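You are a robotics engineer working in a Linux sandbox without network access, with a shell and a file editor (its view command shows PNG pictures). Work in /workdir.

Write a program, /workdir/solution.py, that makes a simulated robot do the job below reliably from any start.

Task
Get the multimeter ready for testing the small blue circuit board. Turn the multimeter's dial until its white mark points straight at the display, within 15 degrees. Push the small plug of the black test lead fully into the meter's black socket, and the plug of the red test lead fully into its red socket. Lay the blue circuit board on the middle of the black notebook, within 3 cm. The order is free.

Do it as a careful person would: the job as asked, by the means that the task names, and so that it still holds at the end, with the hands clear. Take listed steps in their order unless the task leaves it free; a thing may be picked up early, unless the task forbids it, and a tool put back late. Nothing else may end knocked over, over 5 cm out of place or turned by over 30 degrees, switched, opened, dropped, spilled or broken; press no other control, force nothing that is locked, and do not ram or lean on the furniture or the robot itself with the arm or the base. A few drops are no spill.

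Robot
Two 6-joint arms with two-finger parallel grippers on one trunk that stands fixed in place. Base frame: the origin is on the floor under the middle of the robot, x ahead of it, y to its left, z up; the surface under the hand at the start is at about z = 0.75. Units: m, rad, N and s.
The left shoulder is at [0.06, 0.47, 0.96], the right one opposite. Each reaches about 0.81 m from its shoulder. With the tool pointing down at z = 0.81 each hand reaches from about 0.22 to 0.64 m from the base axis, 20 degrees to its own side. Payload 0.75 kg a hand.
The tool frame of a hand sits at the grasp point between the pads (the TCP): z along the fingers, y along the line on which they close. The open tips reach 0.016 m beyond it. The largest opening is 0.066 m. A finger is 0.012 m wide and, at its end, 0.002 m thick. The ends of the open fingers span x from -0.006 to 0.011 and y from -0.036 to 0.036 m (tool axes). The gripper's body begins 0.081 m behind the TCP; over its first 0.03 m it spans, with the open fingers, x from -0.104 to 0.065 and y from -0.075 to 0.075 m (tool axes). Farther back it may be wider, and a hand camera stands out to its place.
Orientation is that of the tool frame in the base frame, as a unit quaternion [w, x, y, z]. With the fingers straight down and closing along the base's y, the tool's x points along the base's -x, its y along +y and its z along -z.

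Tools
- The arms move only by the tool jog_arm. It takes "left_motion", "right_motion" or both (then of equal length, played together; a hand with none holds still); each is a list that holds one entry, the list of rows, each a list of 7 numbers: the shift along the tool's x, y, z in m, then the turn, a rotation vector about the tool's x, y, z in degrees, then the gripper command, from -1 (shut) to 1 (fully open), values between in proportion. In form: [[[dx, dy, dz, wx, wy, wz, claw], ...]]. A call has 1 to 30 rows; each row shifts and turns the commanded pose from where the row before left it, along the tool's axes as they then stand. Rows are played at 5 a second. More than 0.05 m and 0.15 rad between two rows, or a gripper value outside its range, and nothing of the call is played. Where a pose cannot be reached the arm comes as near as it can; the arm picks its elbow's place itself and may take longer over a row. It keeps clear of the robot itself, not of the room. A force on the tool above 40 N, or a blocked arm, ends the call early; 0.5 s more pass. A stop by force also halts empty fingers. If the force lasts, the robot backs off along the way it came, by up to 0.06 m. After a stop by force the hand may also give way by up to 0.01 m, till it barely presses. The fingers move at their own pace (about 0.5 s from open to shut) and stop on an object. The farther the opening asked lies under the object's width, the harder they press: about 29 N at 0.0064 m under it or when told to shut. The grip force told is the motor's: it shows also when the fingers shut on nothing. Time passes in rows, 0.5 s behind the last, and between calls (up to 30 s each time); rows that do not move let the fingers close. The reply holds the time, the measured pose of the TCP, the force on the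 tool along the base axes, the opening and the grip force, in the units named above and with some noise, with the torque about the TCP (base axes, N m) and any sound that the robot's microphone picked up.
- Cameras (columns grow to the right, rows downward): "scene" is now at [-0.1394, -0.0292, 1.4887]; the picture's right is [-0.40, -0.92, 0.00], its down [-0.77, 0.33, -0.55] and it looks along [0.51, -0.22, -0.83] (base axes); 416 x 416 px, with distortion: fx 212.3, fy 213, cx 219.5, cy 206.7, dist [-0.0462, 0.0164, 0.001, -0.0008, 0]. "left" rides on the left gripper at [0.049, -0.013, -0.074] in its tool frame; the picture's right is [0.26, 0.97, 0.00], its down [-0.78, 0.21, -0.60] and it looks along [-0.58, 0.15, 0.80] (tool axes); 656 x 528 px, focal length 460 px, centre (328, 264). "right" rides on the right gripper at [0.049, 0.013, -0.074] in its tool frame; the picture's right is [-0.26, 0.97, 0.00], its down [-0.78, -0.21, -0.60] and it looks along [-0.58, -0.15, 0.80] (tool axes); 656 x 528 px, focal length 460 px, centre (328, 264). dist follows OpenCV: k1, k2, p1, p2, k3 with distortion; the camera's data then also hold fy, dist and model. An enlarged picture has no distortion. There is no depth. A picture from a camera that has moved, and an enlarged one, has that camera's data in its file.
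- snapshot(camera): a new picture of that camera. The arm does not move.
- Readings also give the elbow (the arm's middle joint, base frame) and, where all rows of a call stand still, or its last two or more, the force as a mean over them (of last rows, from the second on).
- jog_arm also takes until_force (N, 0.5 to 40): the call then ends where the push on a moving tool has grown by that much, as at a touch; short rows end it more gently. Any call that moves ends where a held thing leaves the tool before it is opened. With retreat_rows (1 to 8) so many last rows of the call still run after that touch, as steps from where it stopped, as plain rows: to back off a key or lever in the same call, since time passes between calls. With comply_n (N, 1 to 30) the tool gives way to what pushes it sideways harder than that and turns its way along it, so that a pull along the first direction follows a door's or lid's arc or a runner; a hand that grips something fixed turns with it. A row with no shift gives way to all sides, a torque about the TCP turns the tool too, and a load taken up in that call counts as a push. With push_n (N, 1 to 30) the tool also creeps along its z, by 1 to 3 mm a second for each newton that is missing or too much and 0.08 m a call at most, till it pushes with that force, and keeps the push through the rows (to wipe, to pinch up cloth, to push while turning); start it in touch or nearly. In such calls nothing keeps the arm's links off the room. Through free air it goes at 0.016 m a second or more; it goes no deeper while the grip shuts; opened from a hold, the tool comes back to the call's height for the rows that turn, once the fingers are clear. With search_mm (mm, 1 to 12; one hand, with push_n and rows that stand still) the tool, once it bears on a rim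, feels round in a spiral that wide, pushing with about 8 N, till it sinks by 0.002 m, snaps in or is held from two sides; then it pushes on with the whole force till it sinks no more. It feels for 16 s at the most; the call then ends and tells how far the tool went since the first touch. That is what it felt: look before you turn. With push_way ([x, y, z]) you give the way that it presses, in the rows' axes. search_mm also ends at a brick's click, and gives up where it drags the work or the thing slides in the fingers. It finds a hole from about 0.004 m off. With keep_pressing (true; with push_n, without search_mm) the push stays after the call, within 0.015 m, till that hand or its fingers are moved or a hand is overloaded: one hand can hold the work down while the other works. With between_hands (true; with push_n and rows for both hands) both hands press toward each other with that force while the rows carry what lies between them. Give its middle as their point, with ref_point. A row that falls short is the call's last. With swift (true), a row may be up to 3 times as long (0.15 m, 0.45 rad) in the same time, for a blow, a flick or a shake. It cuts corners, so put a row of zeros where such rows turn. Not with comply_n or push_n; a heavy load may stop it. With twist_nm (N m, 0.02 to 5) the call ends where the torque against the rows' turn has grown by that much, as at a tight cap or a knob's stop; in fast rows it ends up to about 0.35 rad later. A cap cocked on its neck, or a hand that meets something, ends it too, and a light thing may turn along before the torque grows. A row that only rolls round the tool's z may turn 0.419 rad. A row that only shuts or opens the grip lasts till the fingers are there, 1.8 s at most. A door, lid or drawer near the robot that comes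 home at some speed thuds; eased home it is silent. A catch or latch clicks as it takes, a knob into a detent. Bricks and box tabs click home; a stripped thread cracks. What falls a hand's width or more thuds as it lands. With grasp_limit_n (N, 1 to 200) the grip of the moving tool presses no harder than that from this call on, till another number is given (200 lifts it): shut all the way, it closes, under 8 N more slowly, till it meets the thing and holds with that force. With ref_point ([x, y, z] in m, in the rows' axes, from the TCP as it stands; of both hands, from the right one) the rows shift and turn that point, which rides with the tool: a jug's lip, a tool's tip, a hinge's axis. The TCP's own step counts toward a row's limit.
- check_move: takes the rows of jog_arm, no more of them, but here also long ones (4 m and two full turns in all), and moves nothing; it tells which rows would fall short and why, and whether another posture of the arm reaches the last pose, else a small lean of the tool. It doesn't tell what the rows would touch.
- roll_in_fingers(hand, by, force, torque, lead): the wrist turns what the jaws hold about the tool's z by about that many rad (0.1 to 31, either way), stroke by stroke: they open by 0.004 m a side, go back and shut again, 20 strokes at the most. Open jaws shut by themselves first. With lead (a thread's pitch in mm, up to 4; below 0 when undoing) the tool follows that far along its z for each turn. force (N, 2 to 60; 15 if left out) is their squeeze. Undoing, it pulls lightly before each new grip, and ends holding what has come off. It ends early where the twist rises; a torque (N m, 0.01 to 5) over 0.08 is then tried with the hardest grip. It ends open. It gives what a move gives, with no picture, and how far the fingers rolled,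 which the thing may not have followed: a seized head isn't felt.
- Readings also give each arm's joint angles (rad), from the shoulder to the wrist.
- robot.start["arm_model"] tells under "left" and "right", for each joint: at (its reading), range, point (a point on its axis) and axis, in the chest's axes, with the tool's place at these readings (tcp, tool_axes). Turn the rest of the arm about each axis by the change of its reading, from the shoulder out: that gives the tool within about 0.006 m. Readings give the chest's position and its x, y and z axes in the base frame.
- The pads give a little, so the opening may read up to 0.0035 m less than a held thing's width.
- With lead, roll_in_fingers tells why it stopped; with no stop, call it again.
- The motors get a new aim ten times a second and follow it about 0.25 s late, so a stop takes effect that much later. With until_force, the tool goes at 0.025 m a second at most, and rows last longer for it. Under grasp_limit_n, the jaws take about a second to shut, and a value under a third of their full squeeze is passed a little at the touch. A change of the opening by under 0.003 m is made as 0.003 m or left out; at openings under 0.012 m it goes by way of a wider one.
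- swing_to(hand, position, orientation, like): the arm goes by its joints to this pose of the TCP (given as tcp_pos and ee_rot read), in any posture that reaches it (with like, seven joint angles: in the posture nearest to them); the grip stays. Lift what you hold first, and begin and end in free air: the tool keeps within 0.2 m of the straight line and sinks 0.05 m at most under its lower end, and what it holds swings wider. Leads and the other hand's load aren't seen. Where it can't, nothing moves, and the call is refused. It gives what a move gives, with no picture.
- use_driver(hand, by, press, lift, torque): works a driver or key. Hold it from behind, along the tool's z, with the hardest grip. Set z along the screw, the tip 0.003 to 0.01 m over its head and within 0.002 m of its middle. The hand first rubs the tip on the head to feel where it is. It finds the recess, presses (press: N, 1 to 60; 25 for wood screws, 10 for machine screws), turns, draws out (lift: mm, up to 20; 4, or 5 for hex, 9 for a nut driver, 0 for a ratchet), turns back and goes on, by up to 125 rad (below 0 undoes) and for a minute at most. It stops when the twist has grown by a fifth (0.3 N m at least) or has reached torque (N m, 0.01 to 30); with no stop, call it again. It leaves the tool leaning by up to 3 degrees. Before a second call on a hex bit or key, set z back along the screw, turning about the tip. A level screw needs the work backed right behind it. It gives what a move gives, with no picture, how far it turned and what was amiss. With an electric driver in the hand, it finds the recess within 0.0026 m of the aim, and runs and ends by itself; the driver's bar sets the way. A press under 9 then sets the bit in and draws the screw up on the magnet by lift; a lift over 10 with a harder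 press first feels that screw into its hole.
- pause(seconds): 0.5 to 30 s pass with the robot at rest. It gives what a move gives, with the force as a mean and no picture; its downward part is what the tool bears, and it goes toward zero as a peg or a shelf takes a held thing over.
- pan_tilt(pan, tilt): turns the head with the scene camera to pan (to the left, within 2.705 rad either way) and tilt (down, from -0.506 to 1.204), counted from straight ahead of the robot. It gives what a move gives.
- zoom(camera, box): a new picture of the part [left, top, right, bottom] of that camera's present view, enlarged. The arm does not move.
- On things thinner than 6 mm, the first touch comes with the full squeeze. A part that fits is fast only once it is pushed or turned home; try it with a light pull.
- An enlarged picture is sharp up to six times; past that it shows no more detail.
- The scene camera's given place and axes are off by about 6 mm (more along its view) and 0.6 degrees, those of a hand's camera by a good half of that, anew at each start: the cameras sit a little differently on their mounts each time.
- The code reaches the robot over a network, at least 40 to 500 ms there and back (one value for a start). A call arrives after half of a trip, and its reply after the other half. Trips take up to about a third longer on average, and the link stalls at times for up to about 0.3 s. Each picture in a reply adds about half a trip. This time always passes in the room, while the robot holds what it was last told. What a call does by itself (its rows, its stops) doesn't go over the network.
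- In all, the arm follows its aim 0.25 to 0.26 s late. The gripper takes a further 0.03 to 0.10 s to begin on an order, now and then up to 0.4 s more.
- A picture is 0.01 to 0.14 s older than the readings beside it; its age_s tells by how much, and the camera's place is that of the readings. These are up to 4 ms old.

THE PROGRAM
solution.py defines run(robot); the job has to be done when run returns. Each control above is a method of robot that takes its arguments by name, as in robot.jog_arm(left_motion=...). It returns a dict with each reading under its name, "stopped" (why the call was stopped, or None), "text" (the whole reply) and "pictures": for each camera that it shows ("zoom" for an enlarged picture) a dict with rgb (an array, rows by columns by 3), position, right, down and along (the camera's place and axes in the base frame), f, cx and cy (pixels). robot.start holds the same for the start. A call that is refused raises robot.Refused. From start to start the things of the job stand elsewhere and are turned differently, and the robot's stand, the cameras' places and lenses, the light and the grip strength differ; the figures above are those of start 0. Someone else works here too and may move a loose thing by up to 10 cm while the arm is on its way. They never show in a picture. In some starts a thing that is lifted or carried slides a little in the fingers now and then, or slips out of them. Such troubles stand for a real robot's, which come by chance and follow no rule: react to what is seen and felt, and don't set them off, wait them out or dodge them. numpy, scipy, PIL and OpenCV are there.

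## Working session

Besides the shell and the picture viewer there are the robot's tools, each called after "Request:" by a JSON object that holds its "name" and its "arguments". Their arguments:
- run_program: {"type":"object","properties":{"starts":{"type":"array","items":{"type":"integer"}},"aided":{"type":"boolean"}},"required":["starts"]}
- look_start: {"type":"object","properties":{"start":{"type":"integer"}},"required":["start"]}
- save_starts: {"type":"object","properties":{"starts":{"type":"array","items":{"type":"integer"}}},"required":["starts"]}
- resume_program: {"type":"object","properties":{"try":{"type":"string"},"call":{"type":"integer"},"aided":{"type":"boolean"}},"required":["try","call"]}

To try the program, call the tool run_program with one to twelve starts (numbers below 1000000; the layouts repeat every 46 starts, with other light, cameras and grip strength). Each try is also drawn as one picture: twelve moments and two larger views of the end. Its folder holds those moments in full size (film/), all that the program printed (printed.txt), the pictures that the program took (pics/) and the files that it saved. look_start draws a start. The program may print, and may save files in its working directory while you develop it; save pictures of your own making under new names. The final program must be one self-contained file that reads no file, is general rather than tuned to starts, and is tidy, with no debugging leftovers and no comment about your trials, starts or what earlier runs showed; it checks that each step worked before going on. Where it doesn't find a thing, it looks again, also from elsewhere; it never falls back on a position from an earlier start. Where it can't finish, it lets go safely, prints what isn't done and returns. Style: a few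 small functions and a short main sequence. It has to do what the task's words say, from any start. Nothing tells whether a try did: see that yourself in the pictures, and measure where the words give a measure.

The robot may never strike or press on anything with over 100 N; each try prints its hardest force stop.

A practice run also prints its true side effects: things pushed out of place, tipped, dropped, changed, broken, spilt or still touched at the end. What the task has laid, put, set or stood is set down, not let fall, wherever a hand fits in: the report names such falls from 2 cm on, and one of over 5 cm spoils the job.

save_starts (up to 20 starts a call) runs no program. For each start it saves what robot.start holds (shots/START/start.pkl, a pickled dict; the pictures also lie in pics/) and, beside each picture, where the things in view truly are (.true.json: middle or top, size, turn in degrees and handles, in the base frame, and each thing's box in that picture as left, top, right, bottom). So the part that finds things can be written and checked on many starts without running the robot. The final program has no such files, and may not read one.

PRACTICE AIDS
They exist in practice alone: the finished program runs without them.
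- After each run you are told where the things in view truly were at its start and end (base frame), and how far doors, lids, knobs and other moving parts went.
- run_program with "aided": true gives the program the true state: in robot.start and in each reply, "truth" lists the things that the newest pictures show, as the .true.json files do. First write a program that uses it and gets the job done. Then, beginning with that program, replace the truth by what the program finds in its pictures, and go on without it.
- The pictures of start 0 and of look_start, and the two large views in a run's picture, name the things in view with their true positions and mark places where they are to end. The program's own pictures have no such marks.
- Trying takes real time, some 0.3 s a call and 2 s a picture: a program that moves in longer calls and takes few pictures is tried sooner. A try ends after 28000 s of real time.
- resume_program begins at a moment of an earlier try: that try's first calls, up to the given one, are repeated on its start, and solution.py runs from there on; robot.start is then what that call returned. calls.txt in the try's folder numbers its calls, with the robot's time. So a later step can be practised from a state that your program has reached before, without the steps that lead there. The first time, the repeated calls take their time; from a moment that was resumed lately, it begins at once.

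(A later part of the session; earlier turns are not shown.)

```bash
cd /workdir; grep -E "^PLAN|TROUBLE|PUSH|SEAT|STOP|HEARD|LIFTS|pulled|SWEEP|plug shut|plug stood|^see plug|^see held|^keep .* (plug|held|swept|stood)|  over|  press|eased" runs/072_start108/log.txt | sed -E 's/ z \[[^]]*\]//; s/keep ([0-9]+) .*/#\1/; s/np.float64//g' | cut -c1-120 | awk '/^#/{printf " %s",$0;next}{printf "\n%s",$0}' | sed -n 1,105p
```

```text
HEARD ['heard: click, click']
PLAN leads 0 1 False []
PLAN board right 0.054 0.037 [451.4 -76.2 767.5] yaw -132.0 [621.1 -84.5 780.3] yaw -145.5 z [ 0.53   0.364 -0.766]
see plug red 1.51 [362.5  62.6 751.3] yaw 0.5 0 #20
see plug black 0.99 [265.9 -52.6 748.5] yaw -35.4 -1
see plug black 1.0 [265.8 -52.6 748.6] yaw -35.4 -1
see plug black 0.49 [244.3 -55.7 755.8] yaw -84.2 -98
see plug black 0.8 [266.  -52.9 765. ] yaw -33.5 -163 #22
see plug red 1.69 [359.7  61.9 751.3] yaw 0.3 1 #23
PLAN red 0.94 left flip 180 tilt 22 swing 45
see plug red 1.9 [366.3  60.2 750.1] yaw 1.0 0 #24
see plug red 2.25 [365.8  60.5 749.6] yaw 0.7 0 #25
plug shut None [368.   61.9 771.5] yaw 0.6 [-15.7  17.7   4.7] [-0.27, -0.39, 0.16] 0.0075 26.3 []
see held 1.58 [-2.1  0.3  1.1 -0.1 -0.  -0.7] 0.0075 #26
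see held 1.65 [-0.2  0.1 -0.1 -0.2  0.  -3.3] 0.0078 #27
see held 1.66 [ 0.1  0.   0.1 -0.3 -0.  -3.4] 0.0078 #29
  over [ 2.4 -1.2  9.6 -0.2 -0.3 -0. ]
see held 1.6 [-0.1  0.1  0.1  0.1  0.6 -3.7] 0.0078 #31
  over [1.2 0.4 4.8 0.3 0.4 0.9]
  press 6 [0.1 0.4 2. ] [ 4.6 -5.8 10.9] False
  press 10 [0.  0.7 2. ] [ 0.8 -2.  12.5] False
  press 14 [-0.1  0.8  2. ] [ 14.5 -14.5  17.9] False
  press 18 [-0.8  1.4  1.4] [-3.2  3.2 17.8] False
  press 22 [-0.8  1.4  1.4] [ 3.7 -3.  21.4] False
HEARD ['heard: snap']
  press 26 [-0.9  1.5  0.8] [-1.1  2.7 23. ] True
PUSH left 0.074 26 True
  eased [-4.8  9.1 -7.1] [-8.6  8.   6.8]
HEARD ['heard: pop']
  pulled [ 0.4 -0.9  2.7] [ 1.3 -2.5 -8.4] False
see held 0.35 [ -3.1  -1.1   5.9  -1.  -14.5 -10.5] 0.0054 #33
SEATS [((inf), -90), ((inf), -75), ((inf), -60), ((inf), -45), (inf, -30), ((1.6), -15), ((0.5), 0), ((0.1), 15), ((1.1)
see held 0.65 [-2.5 -0.4 -0.8 -1.9  0.5  1.4] 0.0054 #34
see held 0.73 [-2.2 -0.3 -0.8 -2.   0.3 -1.1] 0.0054 #36
  over [-0.4 -1.1  7.9 -0.3 -0.2 -0.1]
STOPOVER
plug stood None [369.8  35.8 765.5] yaw 89.9 [-4.7  5.7  5.2] [0.04, 0.37, -0.31] 0.0054 26.1 [] #38 #39
SWEEP -1 1.98 #41 #42 #43
see plug red 0.91 [357.1  21.9 750. ] yaw 94.6 25
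see plug red 1.47 [366.3  23.4 754.7] yaw 76.6 -68 #44
PLAN hand red left 0.19 flip 22 [360.  60. 815.] yaw 150.0
see plug red 1.79 [369.6  25.  753.7] yaw 76.3 -68 #45
see plug red 1.91 [370.5  25.1 752.9] yaw 81.6 -51 #46
plug shut None [363.6  46.  772.1] yaw 81.5 [ 1.6 -1.6  4.5] [0.21, 0.24, -0.15] 0.0 20.7 []
TROUBLE the plug is not in the fingers 
see plug red 0.98 [365.3  24.6 749.8] yaw 90.0 -25
see plug red 1.38 [366.9  21.2 753.5] yaw 87.8 -37 #48
PLAN red 0.79 left flip 180 tilt 12 swing 60
see plug red 1.9 [370.1  26.3 752.2] yaw 87.9 -37 #49
see plug red 2.15 [369.6  25.9 752.1] yaw 86.3 -43 #50
plug shut None [363.7  32.2 768.5] yaw 84.1 [-7.6  6.6  7.3] [-0.22, -0.37, 0.22] 0.0078 26.4 []
see held 0.31 [  3.3  -2.3  -0.4  -3.1 -10.3 -11.7] 0.006 #51
see held 0.38 [ -0.4  -0.3  -1.7   0.6 -16.9 -12. ] 0.006 #52
see held 0.56 [  0.    0.2  -0.   -1.5 -14.9  -8.2] 0.006 #54
  over [ -0.7  -1.2  11.5  -0.5 -14.8   0.2]
STOPOVER
TROUBLE there is no room for a plug 
see plug red 0.49 [443.6  47.3 779.5] yaw -167.0 -9
see plug red 0.49 [443.9  48.1 779.1] yaw -63.1 16
see plug red 0.24 [449.   55.  780.3] yaw 140.9 -60
see plug red 0.45 [441.6  45.5 790. ] yaw -76.5 -166 #58
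see plug red 0.44 [377.2  24.9 750.5] yaw 74.3 -14
see plug red 0.61 [371.4  32.7 753.4] yaw -25.7 46
see plug red 1.19 [377.2  18.9 757.3] yaw 74.2 -102
see plug red 1.26 [378.   20.4 760.2] yaw 74.7 -105 #59
PLAN hand red left 1.19 flip 12 [360.  60. 815.] yaw 150.0
see plug red 1.39 [376.   21.7 758.7] yaw 74.6 -106 #60
see plug red 1.68 [375.6  21.2 757.9] yaw 74.5 -106 #61
plug shut None [368.7  38.6 767.5] yaw 74.1 [-7.5 10.   5.2] [0.14, 0.06, -0.08] 0.006 25.8 []
see plug red 0.92 [355.6  59.5 809.7] yaw 156.8 -45 #62
see plug red 1.41 [362.9  52.1 817. ] yaw 152.9 -43 #63
see plug red 1.5 [363.9  51.6 817. ] yaw 152.8 -43 #64
plug shut None [363.7  37.2 832.8] yaw -3.7 [-2.  -4.1  3.9] [-0.1, 0.24, 0.28] 0.0075 25.5 []
SEATS [(inf, -90), (inf, -75), ((3.0), -60), ((1.8), -45), ((1.1), -30), ((0.8), -15), ((0.6), 0), ((0.6), 15), ((1.0), 
see held 1.61 [ 0.6  0.5 -0.3  0.7 -0.1  7.5] 0.0075 #65
see held 1.36 [ 0.2 -0.2 -0.1 -0.1  0.1  9.2] 0.0075 #66
see held 1.08 [ 0.2 -0.1 -0.1  0.1 -0.2 10.8] 0.0075 #68
  over [ 0.6 -0.6 10.5  0.1 -0.3  0.3]
see held 1.41 [ 0.3 -0.2 -0.  -0.5 -0.4  9.8] 0.0075 #70
  over [-0.4  0.   5.3  0.3 -0.4 -0. ]
  press 6 [-0.2 -0.6  1.6] [1.6 1.7 8.4] False
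  press 10 [-1.2 -1.6  1.7] [-0.4  1.4 10.9] False
  press 14 [-1.1 -1.7  1.6] [10.3 13.1 15.7] False
  press 18 [-1.1 -1.9  1.5] [ 4.3  9.5 17.1] False
HEARD ['heard: snap']
  press 22 [-1.3 -2.8 -0.2] [ 6.   9.5 20.2] True
PUSH right 0.067 22 True
HEARD ['heard: pop']
  eased [-4.7 -9.  -4.5] [-3.1 -5.1  1.7]
STOP right [-0.4  1.1  0.1] 0.067 stopped in row 1 (right hand): the held thing left the tool; the commanded pose is now
TROUBLE the right arm was stopped: stopped in row 1 (right hand): the held thing left the tool; the commanded pose is no
see plug red 1.26 [460.1  62.  781.9] yaw 95.7 -23
see plug red 1.18 [460.5  59.7 780.4] yaw 93.1 -23
see plug red 0.62 [446.7  65.3 781.7] yaw 100.6 74
see plug red 0.96 [455.9  60.1 789.9] yaw 94.6 157 #75
PLAN red 0.6 left flip 180 tilt 12 swing 30
see plug red 1.72 [460.   63.1 782.1] yaw 96.1 -23 #76
see plug red 1.6 [459.6  62.8 781.4] yaw 96.1 -23 #77
plug shut None [455.8  65.5 797.8] yaw 95.0 [ 12.9 -11.9  -0.3] [0.13, 0.08, -0.04] 0.0078 26.1 []
see held 0.39 [-2.3  0.6  0.4 -1.6 -4.7  1.3] 0.0078 #78
see held 0.43 [-2.1  1.6  2.4 -0.8  8.6  8.5] 0.0078 #79
see held 0.46 [-1.8 -0.3 -1.9 -0.6  0.5 -5.1] 0.0078 #81
  over [-0.6 -1.4  8.1  0.2  0.1  0.1]
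STOPOVER
```

```bash
cd /workdir; ls dev; wc -l dev/*.py; cat dev/lead.py
```

```text
arm.py
arm0.py
arm1.py
arm2.py
base.py
bench.py
board.py
dbg.py
dial.py
e10.py
e11.py
e12.py
e13.py
e14.py
e15.py
e16.py
e17.py
e18.py
e19.py
e2.py
e20.py
e21.py
e22.py
e23.py
e24.py
e25.py
e26.py
e27.py
e3.py
e4.py
e5.py
e6.py
e7.py
e8.py
e9.py
faces.pkl
geo.py
held.py
kin.py
lead.py
main.py
meanface.pkl
meter.py
off.py
plug.py
plug0.py
shape.py
xlib.py
   331 dev/arm.py
    93 dev/arm0.py
   163 dev/arm1.py
   199 dev/arm2.py
    34 dev/base.py
   193 dev/bench.py
   190 dev/board.py
    16 dev/dbg.py
    44 dev/dial.py
    22 dev/e10.py
    15 dev/e11.py
    43 dev/e12.py
    16 dev/e13.py
     6 dev/e14.py
     9 dev/e15.py
    15 dev/e16.py
    17 dev/e17.py
    25 dev/e18.py
    30 dev/e19.py
    28 dev/e2.py
    16 dev/e20.py
    25 dev/e21.py
     8 dev/e22.py
    31 dev/e23.py
    29 dev/e24.py
    21 dev/e25.py
    23 dev/e26.py
    22 dev/e27.py
    24 dev/e3.py
    32 dev/e4.py
    83 dev/e5.py
    31 dev/e6.py
    25 dev/e7.py
    15 dev/e8.py
    23 dev/e9.py
   151 dev/geo.py
    89 dev/held.py
    23 dev/kin.py
   455 dev/lead.py
    41 dev/main.py
   149 dev/meter.py
    20 dev/off.py
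    63 dev/plug.py
    46 dev/plug0.py
    98 dev/shape.py
    34 dev/xlib.py
  3066 total


AWAY = {"red": 90, "black": -90}  # the heading on the meter that leads away from the other socket
MEETING = DESK + 0.065  # the height at which one hand passes a plug to the other


def as_gripped(plug):
    """The pose in which the plug is held once the fingers have shut: upright, or leaning off the robot's
    plate where that is near; flat on its side if it lay; as it is if the other hand holds it."""
    roll, pivot = roll_of(plug), frame(7 * MM * UP)
    if plug[2, 3] > MEETING - 0.015:
        return plug
    if lies(plug):
        return level(apply(plug, NECK), heading(plug)) @ turn("x", 90 * np.sign(roll)) @ frame(-NECK)
    lean = np.interp(plug[0, 3] - PLATE_EDGE, [0.02, 0.06], [20, 0]) * plug[1, 0]
    return raised(plug @ pivot @ turn("x", lean - roll) @ inverse(pivot), -4 * MM * abs(plug[2, 1]))


def opening_for(plug):
    return 16 * MM if lies(plug) or plug[2, 3] > COVER else 24 * MM


def body_hold(flip, tilt):
    """The tool's pose in a plug's frame with the fingertips on its body."""
    return frame(6.5 * MM * UP) @ downward(flip, tilt) @ frame(-TIP)


def holds(plug):
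    """Costs and tool poses in the plug's frame for taking it across its lead: by its body, or where
    it lies by its sleeve, which leaves the body free for the other hand."""
    for flip, tilt in product((180, 0), (12, 22, 2, -10, 32, -22)):
        if lies(plug):
            yield 0, frame(NECK + [0.014, 0, 0]) @ turn("x", -roll_of(plug)) @ pinch(-4.5 * MM * UP, flip, tilt)
        else:
            yield abs(tilt - 12) / 40 + flip / 900, body_hold(flip, tilt)


def plug_grips(bench, plug):
    """Costs, arms and those holds on a plug for which there is room."""
    for arm, (cost, grip) in product(bench.arms, holds(plug)):
        pose = plug @ grip
        room = gap(apply(pose, finger_edges(opening_for(plug))), bench.blocks[1:])
        if room > (2 - bench.tries) * MM and all(arm.reaches(backed(pose, way), bench.blocks) for way in (0, 0.033)):
            yield cost + max(1 - room / 0.01, 0) + arm.strain(pose), arm, grip


def carry_cost(bench, arm, plug, place, grip):
    """The cost of taking a plug to a place: least where its lead runs back the way it came."""
    pose = place @ grip
    if not (arm.reaches(pose, bench.blocks) and arm.reaches(raised(pose, 0.025), bench.blocks)):
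        return np.inf
    change = np.degrees(arm.joints_for(pose) - arm.solve(plug @ grip)) * arm.sense
    turned = change[0] - change[5] + wrap(heading(place) - heading(plug) - change[0] + change[5])
    trail = apply(inverse(plug), place[:3, 3]) - [0.06, 0, 0]
    return ((turned - np.degrees(np.arctan2(-trail[1], -trail[0]))) / 120) ** 2 + 2 * arm.strain(pose)


def room_beside(other, pose):
    """How near the fingers at a pose come to a seated plug, both in the meter's frame."""
    tips = apply(pose, np.vstack([finger_edges(width) for width in (8 * MM, 14 * MM)]))
    spine = apply(other, np.linspace([0, 0, 0], [18 * MM, 0, 0], 7))
    return norm((tips[tips[:, 2] < 17 * MM, None] - spine)[..., :2]).min(initial=1) - 4.5 * MM


def seats(bench, arm, colour, plug, grip):
    """Costs and places in the meter's frame for taking the plug to its socket with this grip."""
    for swing in range(-90, 91, 15):
        place = level(SOCKETS[colour], AWAY[colour] + swing)
        room = min([room_beside(other, place @ grip) for other in bench.seated.values()], default=1)
        if room > 0:
            patches = bench.in_sight(arm, bench.meter @ raised(place, 8 * MM) @ grip)
            cost = (swing / 150) ** 2 + max(1 - room / (4 * MM), 0) + max(1 - patches / 20, 0)
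            yield cost + carry_cost(bench, arm, plug, bench.meter @ place, grip), place


def plug_plans(bench, colour, plug):
    """Costs, arms, grips and places for taking a standing plug to its socket."""
    return [(cost + onward, arm, grip, place) for cost, arm, grip in plug_grips(bench, plug)
            for onward, place in seats(bench, arm, colour, plug, grip)]


def stopovers(bench, arm, colour, plug, grip):
    """Costs and poses on the bare desk where the plug can be stood and gripped anew."""
    target = (apply(bench.meter, SOCKETS[colour]) + [0.3, 0, DESK]) / 2
    for place in sorted(bench.free_places(0.02), key=lambda place: norm(place - target))[:56:7]:
        cost, yaw = min((carry_cost(bench, arm, plug, level(place, yaw), grip), yaw) for yaw in range(0, 360, 30))
        if cost < np.inf:
            stood = level(place, yaw)
            yield 2 * cost + least(plug_plans(bench, colour, stood)) + 3 * norm(place - target), stood


def meetings(bench, giver, colour, lying, hold):
    """Costs, poses in the air and holds with which the other hand can take the plug by its body."""
    taker, side = bench.other(giver), np.sign(roll_of(lying))
    places = grid((0.3, 0.36, 2), (-0.06, 0.06, 3), (MEETING, MEETING, 1))
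    for place, yaw, grip in product(places, range(0, 360, 30), (body_hold(0, 22), body_hold(0, 34))):
        plug = level(place, yaw) @ turn("x", 40 * side)
        room = norm(apply(hold, finger_edges(7 * MM))[:, None] - apply(grip, finger_edges(16 * MM))).min()
        if room > 3 * MM and plug[1, 2] * np.sign(taker.shoulder[1]) > 0.3 and giver.reaches(plug @ hold, bench.blocks):
            ways = [level(place, yaw + more) @ turn("x", 40 * side) @ grip for more in (-8, 8)]
            if all(taker.reaches(pose, bench.blocks) for pose in [backed(plug @ grip, 0.1), *ways]):
                cost = carry_cost(bench, giver, lying, plug, hold) + taker.strain(plug @ grip) - abs(plug[1, 2])
                yield cost + max(2 - room / (3 * MM), 0) + least(seats(bench, taker, colour, plug, grip)), plug, grip


def see_plug(arm, colour, guesses, reach):
    """The pose of a plug that is like one of the guesses, and its score. The guesses come in groups;
    the next one is tried where something like a plug shows, but not quite."""
    middle = apply(guesses[0][0], NECK)
    view = arm.look(middle, norm(apply(arm.pose, arm.lens.pose[:3, 3]) - middle) / (0.03 + 1.5 * reach))
    found = []
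    for group in guesses:
        score, plug = search_plug(view, colour, group, reach, arm.fingers)
        found.append((score - 0.25 * (abs(roll_of(plug)) > 20), plug))
        trace("see plug", colour, round(score, 2), show(plug), round(roll_of(plug)))
        if score > 1.3:
            break
    score, plug = max(found, key=lambda entry: entry[0])
    keep("plug", view, P=plug, tool=arm.pose, width=arm.width, colour=colour)
    return score, plug


def see_held(arm, held, parts=PLUG + [PIN]):
    """The plug's pose in the fingers, from the last one."""
    arm.expect(4.5 * MM, 11 * MM, "the plug")
    view = arm.look(apply(arm.pose, TIP), 2.6)
    near = [arm.fingers[int(arm.lens.pose[1, 3] > 0)]]
    fits, guess = [], arm.pose @ held
    for slid in np.array([0, 1.5, -1.5, 4, -4]) * MM:
        score, plug = fit_plug(view, guess @ frame(slid * UP), parts, near, [0.0015, 0.0007, 0.002, 0.02, 0.1, 0.1])
        fits.append((score - 50 * norm(plug[:3, 3] - guess[:3, 3]), plug))
        if len(fits) >= 3 and max(fit[0] for fit in fits) > 1.1:
            break
    score, plug = max(fits, key=lambda fit: fit[0])
    trace("see held", round(score, 2), np.round(step_to(arm.pose @ held, plug) * [1e3, 1e3, 1e3, 57, 57, 57], 1), arm.width)
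    keep("held", view, P=plug, tool=arm.pose, width=arm.width, guess=arm.pose @ held)
    held = inverse(arm.pose) @ plug
    axis, side = held[:3, 2] * [1, 0, 1] / norm(held[::2, 2]), [0, np.sign(held[1, 1]), 0]
    return frame(held[:3, 3], np.column_stack([np.cross(side, axis), side, axis]))


def plug_guesses(bench, colour):
    """Where the plug has been, whatever is like it and could be gripped, and the multimeter's face."""
    yield from reversed(bench.haunts[colour])
    for view, hiders in bench.views():
        for score, guess in sorted(plug_likenesses(view, colour, hiders), key=lambda entry: -entry[0])[:3]:
            trace("guess", round(score, 2), show(guess))
            grips = (grip for turned in yawed(60, 180) for grip in plug_grips(bench, guess @ turned))
            if score > 0.6 - 0.06 * bench.tries and any(grips):
                yield guess[:3, 3]
        if bench.haunts[colour]:
            yield from apply(bench.meter, grid((0.012, -0.012, 2), (-0.036, 0.044, 3), (0, 0, 1)))


def find_plug(bench, colour):
    """Looks from near by at wherever the plug may be, till it sees it standing, leaning or lying."""
    tried = [np.zeros(3)]
    for guess in plug_guesses(bench, colour):
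        new = norm(tried - guess).min() > 0.012
        if new and any(arm.viewpoints(guess, bench.blocks, 0.15, 22) for arm in bench.arms):
            tried.append(guess)
            arm = bench.face(guess, 0.15, 22)
            if guess[2] > COVER:
                bench.see_meter(arm)
            score, plug = see_plug(arm, colour, stances(guess), 0.035 if bench.tries else 0.025)
            if score > max(0.85 - 0.06 * bench.tries, 0.66) and gap(apply(plug, NECK), bench.blocks[1:4]) > 0:
                bench.haunts[colour].append(np.r_[plug[:2, 3], guess[2]])
                return plug
    raise Trouble(f"the {colour} plug was not found")


def see_again(arm, colour, plug, reach):
    """The pose of a plug that is about where it was thought to be."""
    neck = frame(apply(plug, NECK))
    guesses = [neck @ turn("z", yaw) @ inverse(neck) @ plug for yaw in range(-28, 29, 8) if abs(yaw) < 13 + 500 * reach]
    score, seen = see_plug(arm, colour, [guesses], reach)
    if score < 0.6 or lies(seen) != lies(plug):
        raise Trouble(f"the {colour} plug is not where it was seen")
    return seen


def grip_plug(bench, arm, colour, plug, grip):
    """Shuts the fingers on the plug; gives its pose in them."""
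    arm.travel(backed(as_gripped(plug) @ grip, 0.033), bench.blocks)
    arm.grip(opening_for(plug))
    for height, reach in [(0.013, 0.02), (0, 0.004)]:
        plug = see_again(arm, colour, plug, reach)
        arm.settle(backed(as_gripped(plug) @ grip, height), 1.4 * MM)
    held = inverse(arm.pose) @ as_gripped(plug)
    held[1, 3] = -held[1, 2] * NECK[2]
    arm.grip(0)
    tell(arm, "plug shut")
    arm.expect(4.5 * MM, 11 * MM, "the plug")
    return held


def stand_plug(bench, arm, place, held):
    """Sets the held plug down at a place and lets go."""
    arm.travel(raised(place, 0.02) @ inverse(held), bench.blocks, 0.7)
    arm.settle(raised(place, 0.006) @ inverse(held), 2 * MM)
    arm.glide(raised(place, -MM) @ inverse(held))
    tell(arm, "plug stood")
    keep("stood", arm.look(apply(arm.pose, TIP), 2))
    arm.release(16 * MM)
    keep("stood", arm.look())


def push_home(arm, base, socket, most):
    """Presses the held plug down, ever harder and against its drift, till it snaps in or is felt to miss."""
    rest, start, offs = np.array([arm.aim] * 2), arm.q, []
    for force in range(6, most + 1, 4):
        drift = np.sum(np.subtract(offs, offs[:1]).reshape(-1, 3), 0) * [1, 1, 0]
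        pressed = arm.snapped or arm.press(base, -force * UP - 1500 * drift, rest)
        offs.append(apply(arm.pose, base) - socket)
        trace("  press", force, np.round(offs[-1] * 1e3, 1), arm.force, arm.snapped)
        beside = len(offs) > 1 and offs[0][2] < 0 and norm(offs[0][:2]) > 1.5 * MM
        if arm.snapped or not pressed or beside or offs[-1][2] < -3 * MM or norm(offs[-1][:2]) > 5 * MM:
            break
    trace("PUSH", arm.name, round(arm.slack(arm.pose), 3), force, arm.snapped)
    if arm.snapped:
        arm.press(base, -(force + 4) * UP, rest)
        rest += arm.q - start
    arm.play(rest)
    trace("  eased", np.round((apply(arm.pose, base) - socket) * 1e3, 1), arm.force)


def draws_socket(bench, arm, colour):
    """Pulls the held plug up a little and tells whether its socket is seen to come along."""
    bench.glimpse_meter(arm)
    carried = inverse(arm.pose) @ bench.meter
    arm.glide(raised(arm.pose, 11 * MM))
    meter, agree = bench.pattern.track(arm.look(), arm.pose @ carried, STEADY)
    trace("LIFTS", agree, np.round(apply(meter - arm.pose @ carried, SOCKETS[colour]) * 1e3, 1))
    return agree >= 5 and norm(apply(meter, SOCKETS[colour]) - apply(arm.pose @ carried, SOCKETS[colour])) < 3 * MM


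def sits_fast(bench, arm, colour):
    """Tries the held plug with a light pull, at which one that has pinched a lead pops out again."""
    home = arm.pose
    if arm.snapped:
        arm.glide(raised(home, 5 * MM))
    else:
        arm.snapped = draws_socket(bench, arm, colour)
    trace("  pulled", np.round((arm.pose - home)[:3, 3] * 1e3, 1), arm.force, arm.snapped)
    if arm.snapped:
        arm.glide(raised(home, MM))
    return arm.snapped


def lookouts(bench, arm, pose):
    """Costs and poses near a given one, and turned like it, from which the multimeter shows well."""
    for shift in grid((-0.045, 0.045, 7), (-0.045, 0.045, 7), (0, 0, 1)):
        if arm.reaches(frame(shift) @ pose, bench.blocks, 0.006):
            yield 4 * norm(shift) + max(1 - bench.in_sight(arm, frame(shift) @ pose) / 32, 0), frame(shift) @ pose


def over(bench, place, held, height):
    """The tool's pose with the held plug at a height over its place on the multimeter."""
    return bench.meter @ raised(place, height) @ inverse(held)


def may_push(bench, arm, place, held):
    """Whether the plug still sits well in the fingers, and the hand has room to push it in."""
    tip = apply(inverse(held), TIP)
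    sits = abs(tip[0]) < 5 * MM and 3 * MM < tip[2] < 12 * MM
    return sits and arm.reaches(over(bench, place, held, 0), bench.blocks, 0.004)


def line_up(bench, arm, place, held):
    """Lowers the held plug toward its socket, looking at both on the way. Gives its pose in the fingers."""
    lookout, = cheapest(lookouts(bench, arm, over(bench, place, held, 0.028)), "the socket is out of reach")
    arm.travel(lookout, bench.blocks, 0.7)
    held = see_held(arm, held)
    bench.see_meter(arm)
    arm.glide(over(bench, place, held, 0.024))
    for height, parts in [(11 * MM, PLUG + [PIN]), (6 * MM, PLUG)]:
        arm.settle(over(bench, place, held, height), 1.5 * MM, held[:3, 3])
        held = see_held(arm, held, parts)
        bench.glimpse_meter(arm)
        trace("  over", np.round(step_to(bench.meter @ place, arm.pose @ held) * [1e3, 1e3, 1e3, 57, 57, 57], 1))
        note("over", place=place, meter=bench.meter, plug=arm.pose @ held)
        if arm.snapped or not may_push(bench, arm, place, held):
            break
    return held


def push_in(bench, arm, place, held, most):
    """Lowers the lined-up plug onto its socket and pushes it with up to so many N."""
    base = held[:3, 3]
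    arm.settle(over(bench, place, held, 3.5 * MM), 0.5 * MM, base)
    arm.nudge(base, apply(bench.meter @ place, MM * UP))
    push_home(arm, base, (bench.meter @ place)[:3, 3], most)


def sweep_socket(bench, arm, colour):
    """Strokes the shut fingers across a socket, now one way and now the other, to push a lead off it."""
    side = 1 if bench.tries % 2 else -1
    start, stroke = SOCKETS[colour] - [0.012 * side, 0, MM], [0.028 * side, 0.005 * np.sign(AWAY[colour]), -0.6 * MM]
    options = []
    for yaw, tilt in product((90, -90, 65, -65, 115, -115), (0, 10, 20)):
        pose = bench.meter @ frame(start) @ downward(yaw, tilt) @ frame(-TIP)
        if arm.reaches(pose, bench.blocks) and arm.reaches(raised(pose, 0.03), bench.blocks):
            options.append((abs(abs(yaw) - 90) / 25 + tilt / 20 + 2 * arm.strain(pose), inverse(bench.meter) @ pose))
    place, = cheapest(options, "the socket is out of reach")
    trace("SWEEP", side, round(least(options), 2))
    arm.travel(bench.meter @ raised(place, 0.03), bench.blocks)
    bench.glimpse_meter(arm)
    arm.grip(0)
    arm.settle(bench.meter @ place, 0.7 * MM)
    keep("swept", arm.look(apply(arm.pose, TIP), 2))
    arm.nudge(TIP, apply(arm.pose, TIP) + levelled(bench.meter)[:3, :3] @ stroke)
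    keep("swept", arm.look(apply(arm.pose, TIP), 2))
    arm.rise(0.025)
    arm.grip(OPENING)
    keep("swept", arm.look())


def next_seat(bench, arm, colour, held, tried=()):
    """The best place for the held plug in its socket, turned unlike those tried so that its lead lies
    otherwise; None where the socket is out of reach with this grip."""
    options = [(cost + sum(max(2 - abs(wrap(heading(place) - heading(old))) / 15, 0) for old in tried), place)
               for cost, place in seats(bench, arm, colour, arm.pose @ held, inverse(held))]
    trace("SEATS", [(round(c, 1), round(wrap(heading(p) - AWAY[colour]))) for c, p in options])
    return min(options + [(10, None)], key=lambda option: option[0])[1]


def seat_plug(bench, arm, colour, place, held):
    """Pushes the held plug into its socket, in several tries. Gives its last pose in the fingers."""
    tried = []
    while place is not None and len(tried) < 3:
        held = line_up(bench, arm, place, held)
        if not arm.snapped:
            if not may_push(bench, arm, place, held):
                break
            push_in(bench, arm, place, held, 46 if len(tried) == 2 else 34)
        if sits_fast(bench, arm, colour):
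            bench.seated[colour] = place
            break
        held = see_held(arm, held)
        tried.append(place)
        place = next_seat(bench, arm, colour, held, tried)
    return held


def plug_is_in(bench, colour):
    """Whether the plug is seen to stand in its socket as it was pushed in."""
    for choice in range(3):
        arm = bench.face(apply(bench.meter, [0, -0.02, 0]), 0.16, 22, choice=choice)
        bench.see_meter(arm)
        place = bench.meter @ bench.seated[colour]
        view = arm.look(apply(place, [0, 0, 8 * MM]), 3.5)
        score, _ = fit_plug(view, place, PLUG, arm.fingers, [0.0001, 0.0001, 0.0002, 0.005, 0.005, 0.1])
        plug = _  # dbg
        trace("SEATED", colour, round(score, 2), np.round(step_to(place, plug) * [1e3, 1e3, 1e3, 57, 57, 57], 1))
        keep("seated", view, P=plug, tool=arm.pose, width=arm.width)
        if score > 0.8:
            return True
    return False


def precedence(bench, colour):
    """Least for the plug to be taken first: one near its socket, where the other lead would come to lie
    on it, or near the desk's edge, where the other lead could sweep it off."""
    plug = find_plug(bench, colour)[:3, 3]
    return norm(plug - apply(bench.meter, SOCKETS[colour])) - 4 * max(PLATE_EDGE + 0.06 - plug[0], 0)


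def press_again(bench, colour, plug):
    """Grips a plug that stands in its socket and presses it home. Gives the arm and its pose in the fingers."""
    arm, grip = cheapest(plug_grips(bench, plug), f"the {colour} plug is out of reach")
    trace("PLAN again", colour)
    bench.take(arm)
    held = grip_plug(bench, arm, colour, plug, grip)
    push_home(arm, held[:3, 3], apply(arm.pose, held[:3, 3]) - 2 * MM * UP, 42)
    if sits_fast(bench, arm, colour):
        bench.seated[colour] = level(SOCKETS[colour], heading(inverse(bench.meter) @ plug))
    return arm, held


def pick_up(bench, arm, colour, plug, grip):
    """Grips the plug and lifts it; gives its pose in the fingers."""
    bench.take(arm)
    held = grip_plug(bench, arm, colour, plug, grip)
    bench.haunts[colour].append(bench.ground(apply(arm.pose, TIP)))
    arm.rise(0.025)
    return held


def hand_over(bench, colour, lying):
    """One hand lifts a lying plug by its sleeve, the other takes it by its body. Gives that arm and
    the plug's pose in its fingers."""
    options = [(cost + onward, giver, hold, plug, grip) for cost, giver, hold in plug_grips(bench, as_gripped(lying))
               for onward, plug, grip in meetings(bench, giver, colour, as_gripped(lying), hold)]
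    giver, hold, plug, grip = cheapest(options, f"the {colour} plug lies out of reach")
    taker = leaver = bench.other(giver)
    trace("PLAN hand", colour, giver.name, round(least(options), 2), "flip", round(heading(hold)), show(plug))
    bench.take(taker)
    held = pick_up(bench, giver, colour, lying, hold)
    bench.haunts[colour].append(bench.ground(plug[:3, 3]))
    giver.travel(plug @ inverse(held), bench.blocks, 0.7)
    giver.expect(4.5 * MM, 11 * MM, "the plug")
    taker.travel(backed(plug @ grip, 0.1), bench.blocks)
    try:
        held = inverse(giver.pose) @ see_again(taker, colour, giver.pose @ held, 0.035)
        with suppress(Trouble):
            giver.glide(levelled(plug) @ inverse(levelled(giver.pose @ held)) @ giver.pose)
        held, leaver = grip_plug(bench, taker, colour, giver.pose @ held, grip), giver
        taker.gripped_at = level(bench.ground(plug[:3, 3]), heading(plug)) @ inverse(held)
    finally:
        leaver.grip(12 * MM)
        leaver.glide(backed(leaver.pose, 0.08))
        bench.park(leaver)
    return taker, held


def take_plug(bench, colour, seen):
    """Gets the plug into a hand. Gives the arm, the plug's pose in its fingers, and its place in the
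    socket, or None where that is out of reach with this grip."""
    in_socket = norm((seen[:3, 3] - apply(bench.meter, SOCKETS[colour])) * [1, 1, 0.2]) < 2.5 * MM
    if in_socket or lies(seen):
        arm, held = (press_again if in_socket else hand_over)(bench, colour, seen)
        return arm, held, next_seat(bench, arm, colour, held)
    plans = [plan for plan in plug_plans(bench, colour, as_gripped(seen)) if plan[0] < 3 + bench.tries]
    grips = [(*grip, None) for grip in plug_grips(bench, as_gripped(seen))]
    arm, grip, place = cheapest(plans or grips, f"the {colour} plug is out of reach")
    trace("PLAN", colour, round(min(p[0] for p in plans or grips), 2), arm.name, "flip", round(heading(grip) + 180) % 360, "tilt", round(-np.degrees(np.arcsin(grip[2, 0]))), "swing", None if place is None else round(wrap(heading(place) - AWAY[colour])))
    return arm, pick_up(bench, arm, colour, seen, grip), place


def carry_plug(bench, colour, seen):
    """Takes the plug to its socket, or else stands it at a better place."""
    arm, held, place = take_plug(bench, colour, seen)
    try:
        if colour not in bench.seated:
            held = seat_plug(bench, arm, colour, place, see_held(arm, held))
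        if colour in bench.seated:
            arm.release(14 * MM)
        else:
            places = stopovers(bench, arm, colour, arm.gripped_at @ held, inverse(held))
            trace("STOPOVER")
            stand_plug(bench, arm, *cheapest(places, "there is no room for a plug"), held)
    finally:
        bench.haunts[colour].append(bench.ground(apply(arm.pose, TIP)))
    if place is not None and colour not in bench.seated:
        sweep_socket(bench, arm, colour)


def plug_in(bench, colour):
    """True where the plug is seen home in its socket; else does the next thing to get it there."""
    if colour in bench.seated and plug_is_in(bench, colour):
        return True
    plug = find_plug(bench, colour)
    bench.seated.pop(colour, None)
    carry_plug(bench, colour, plug)
    return False
```

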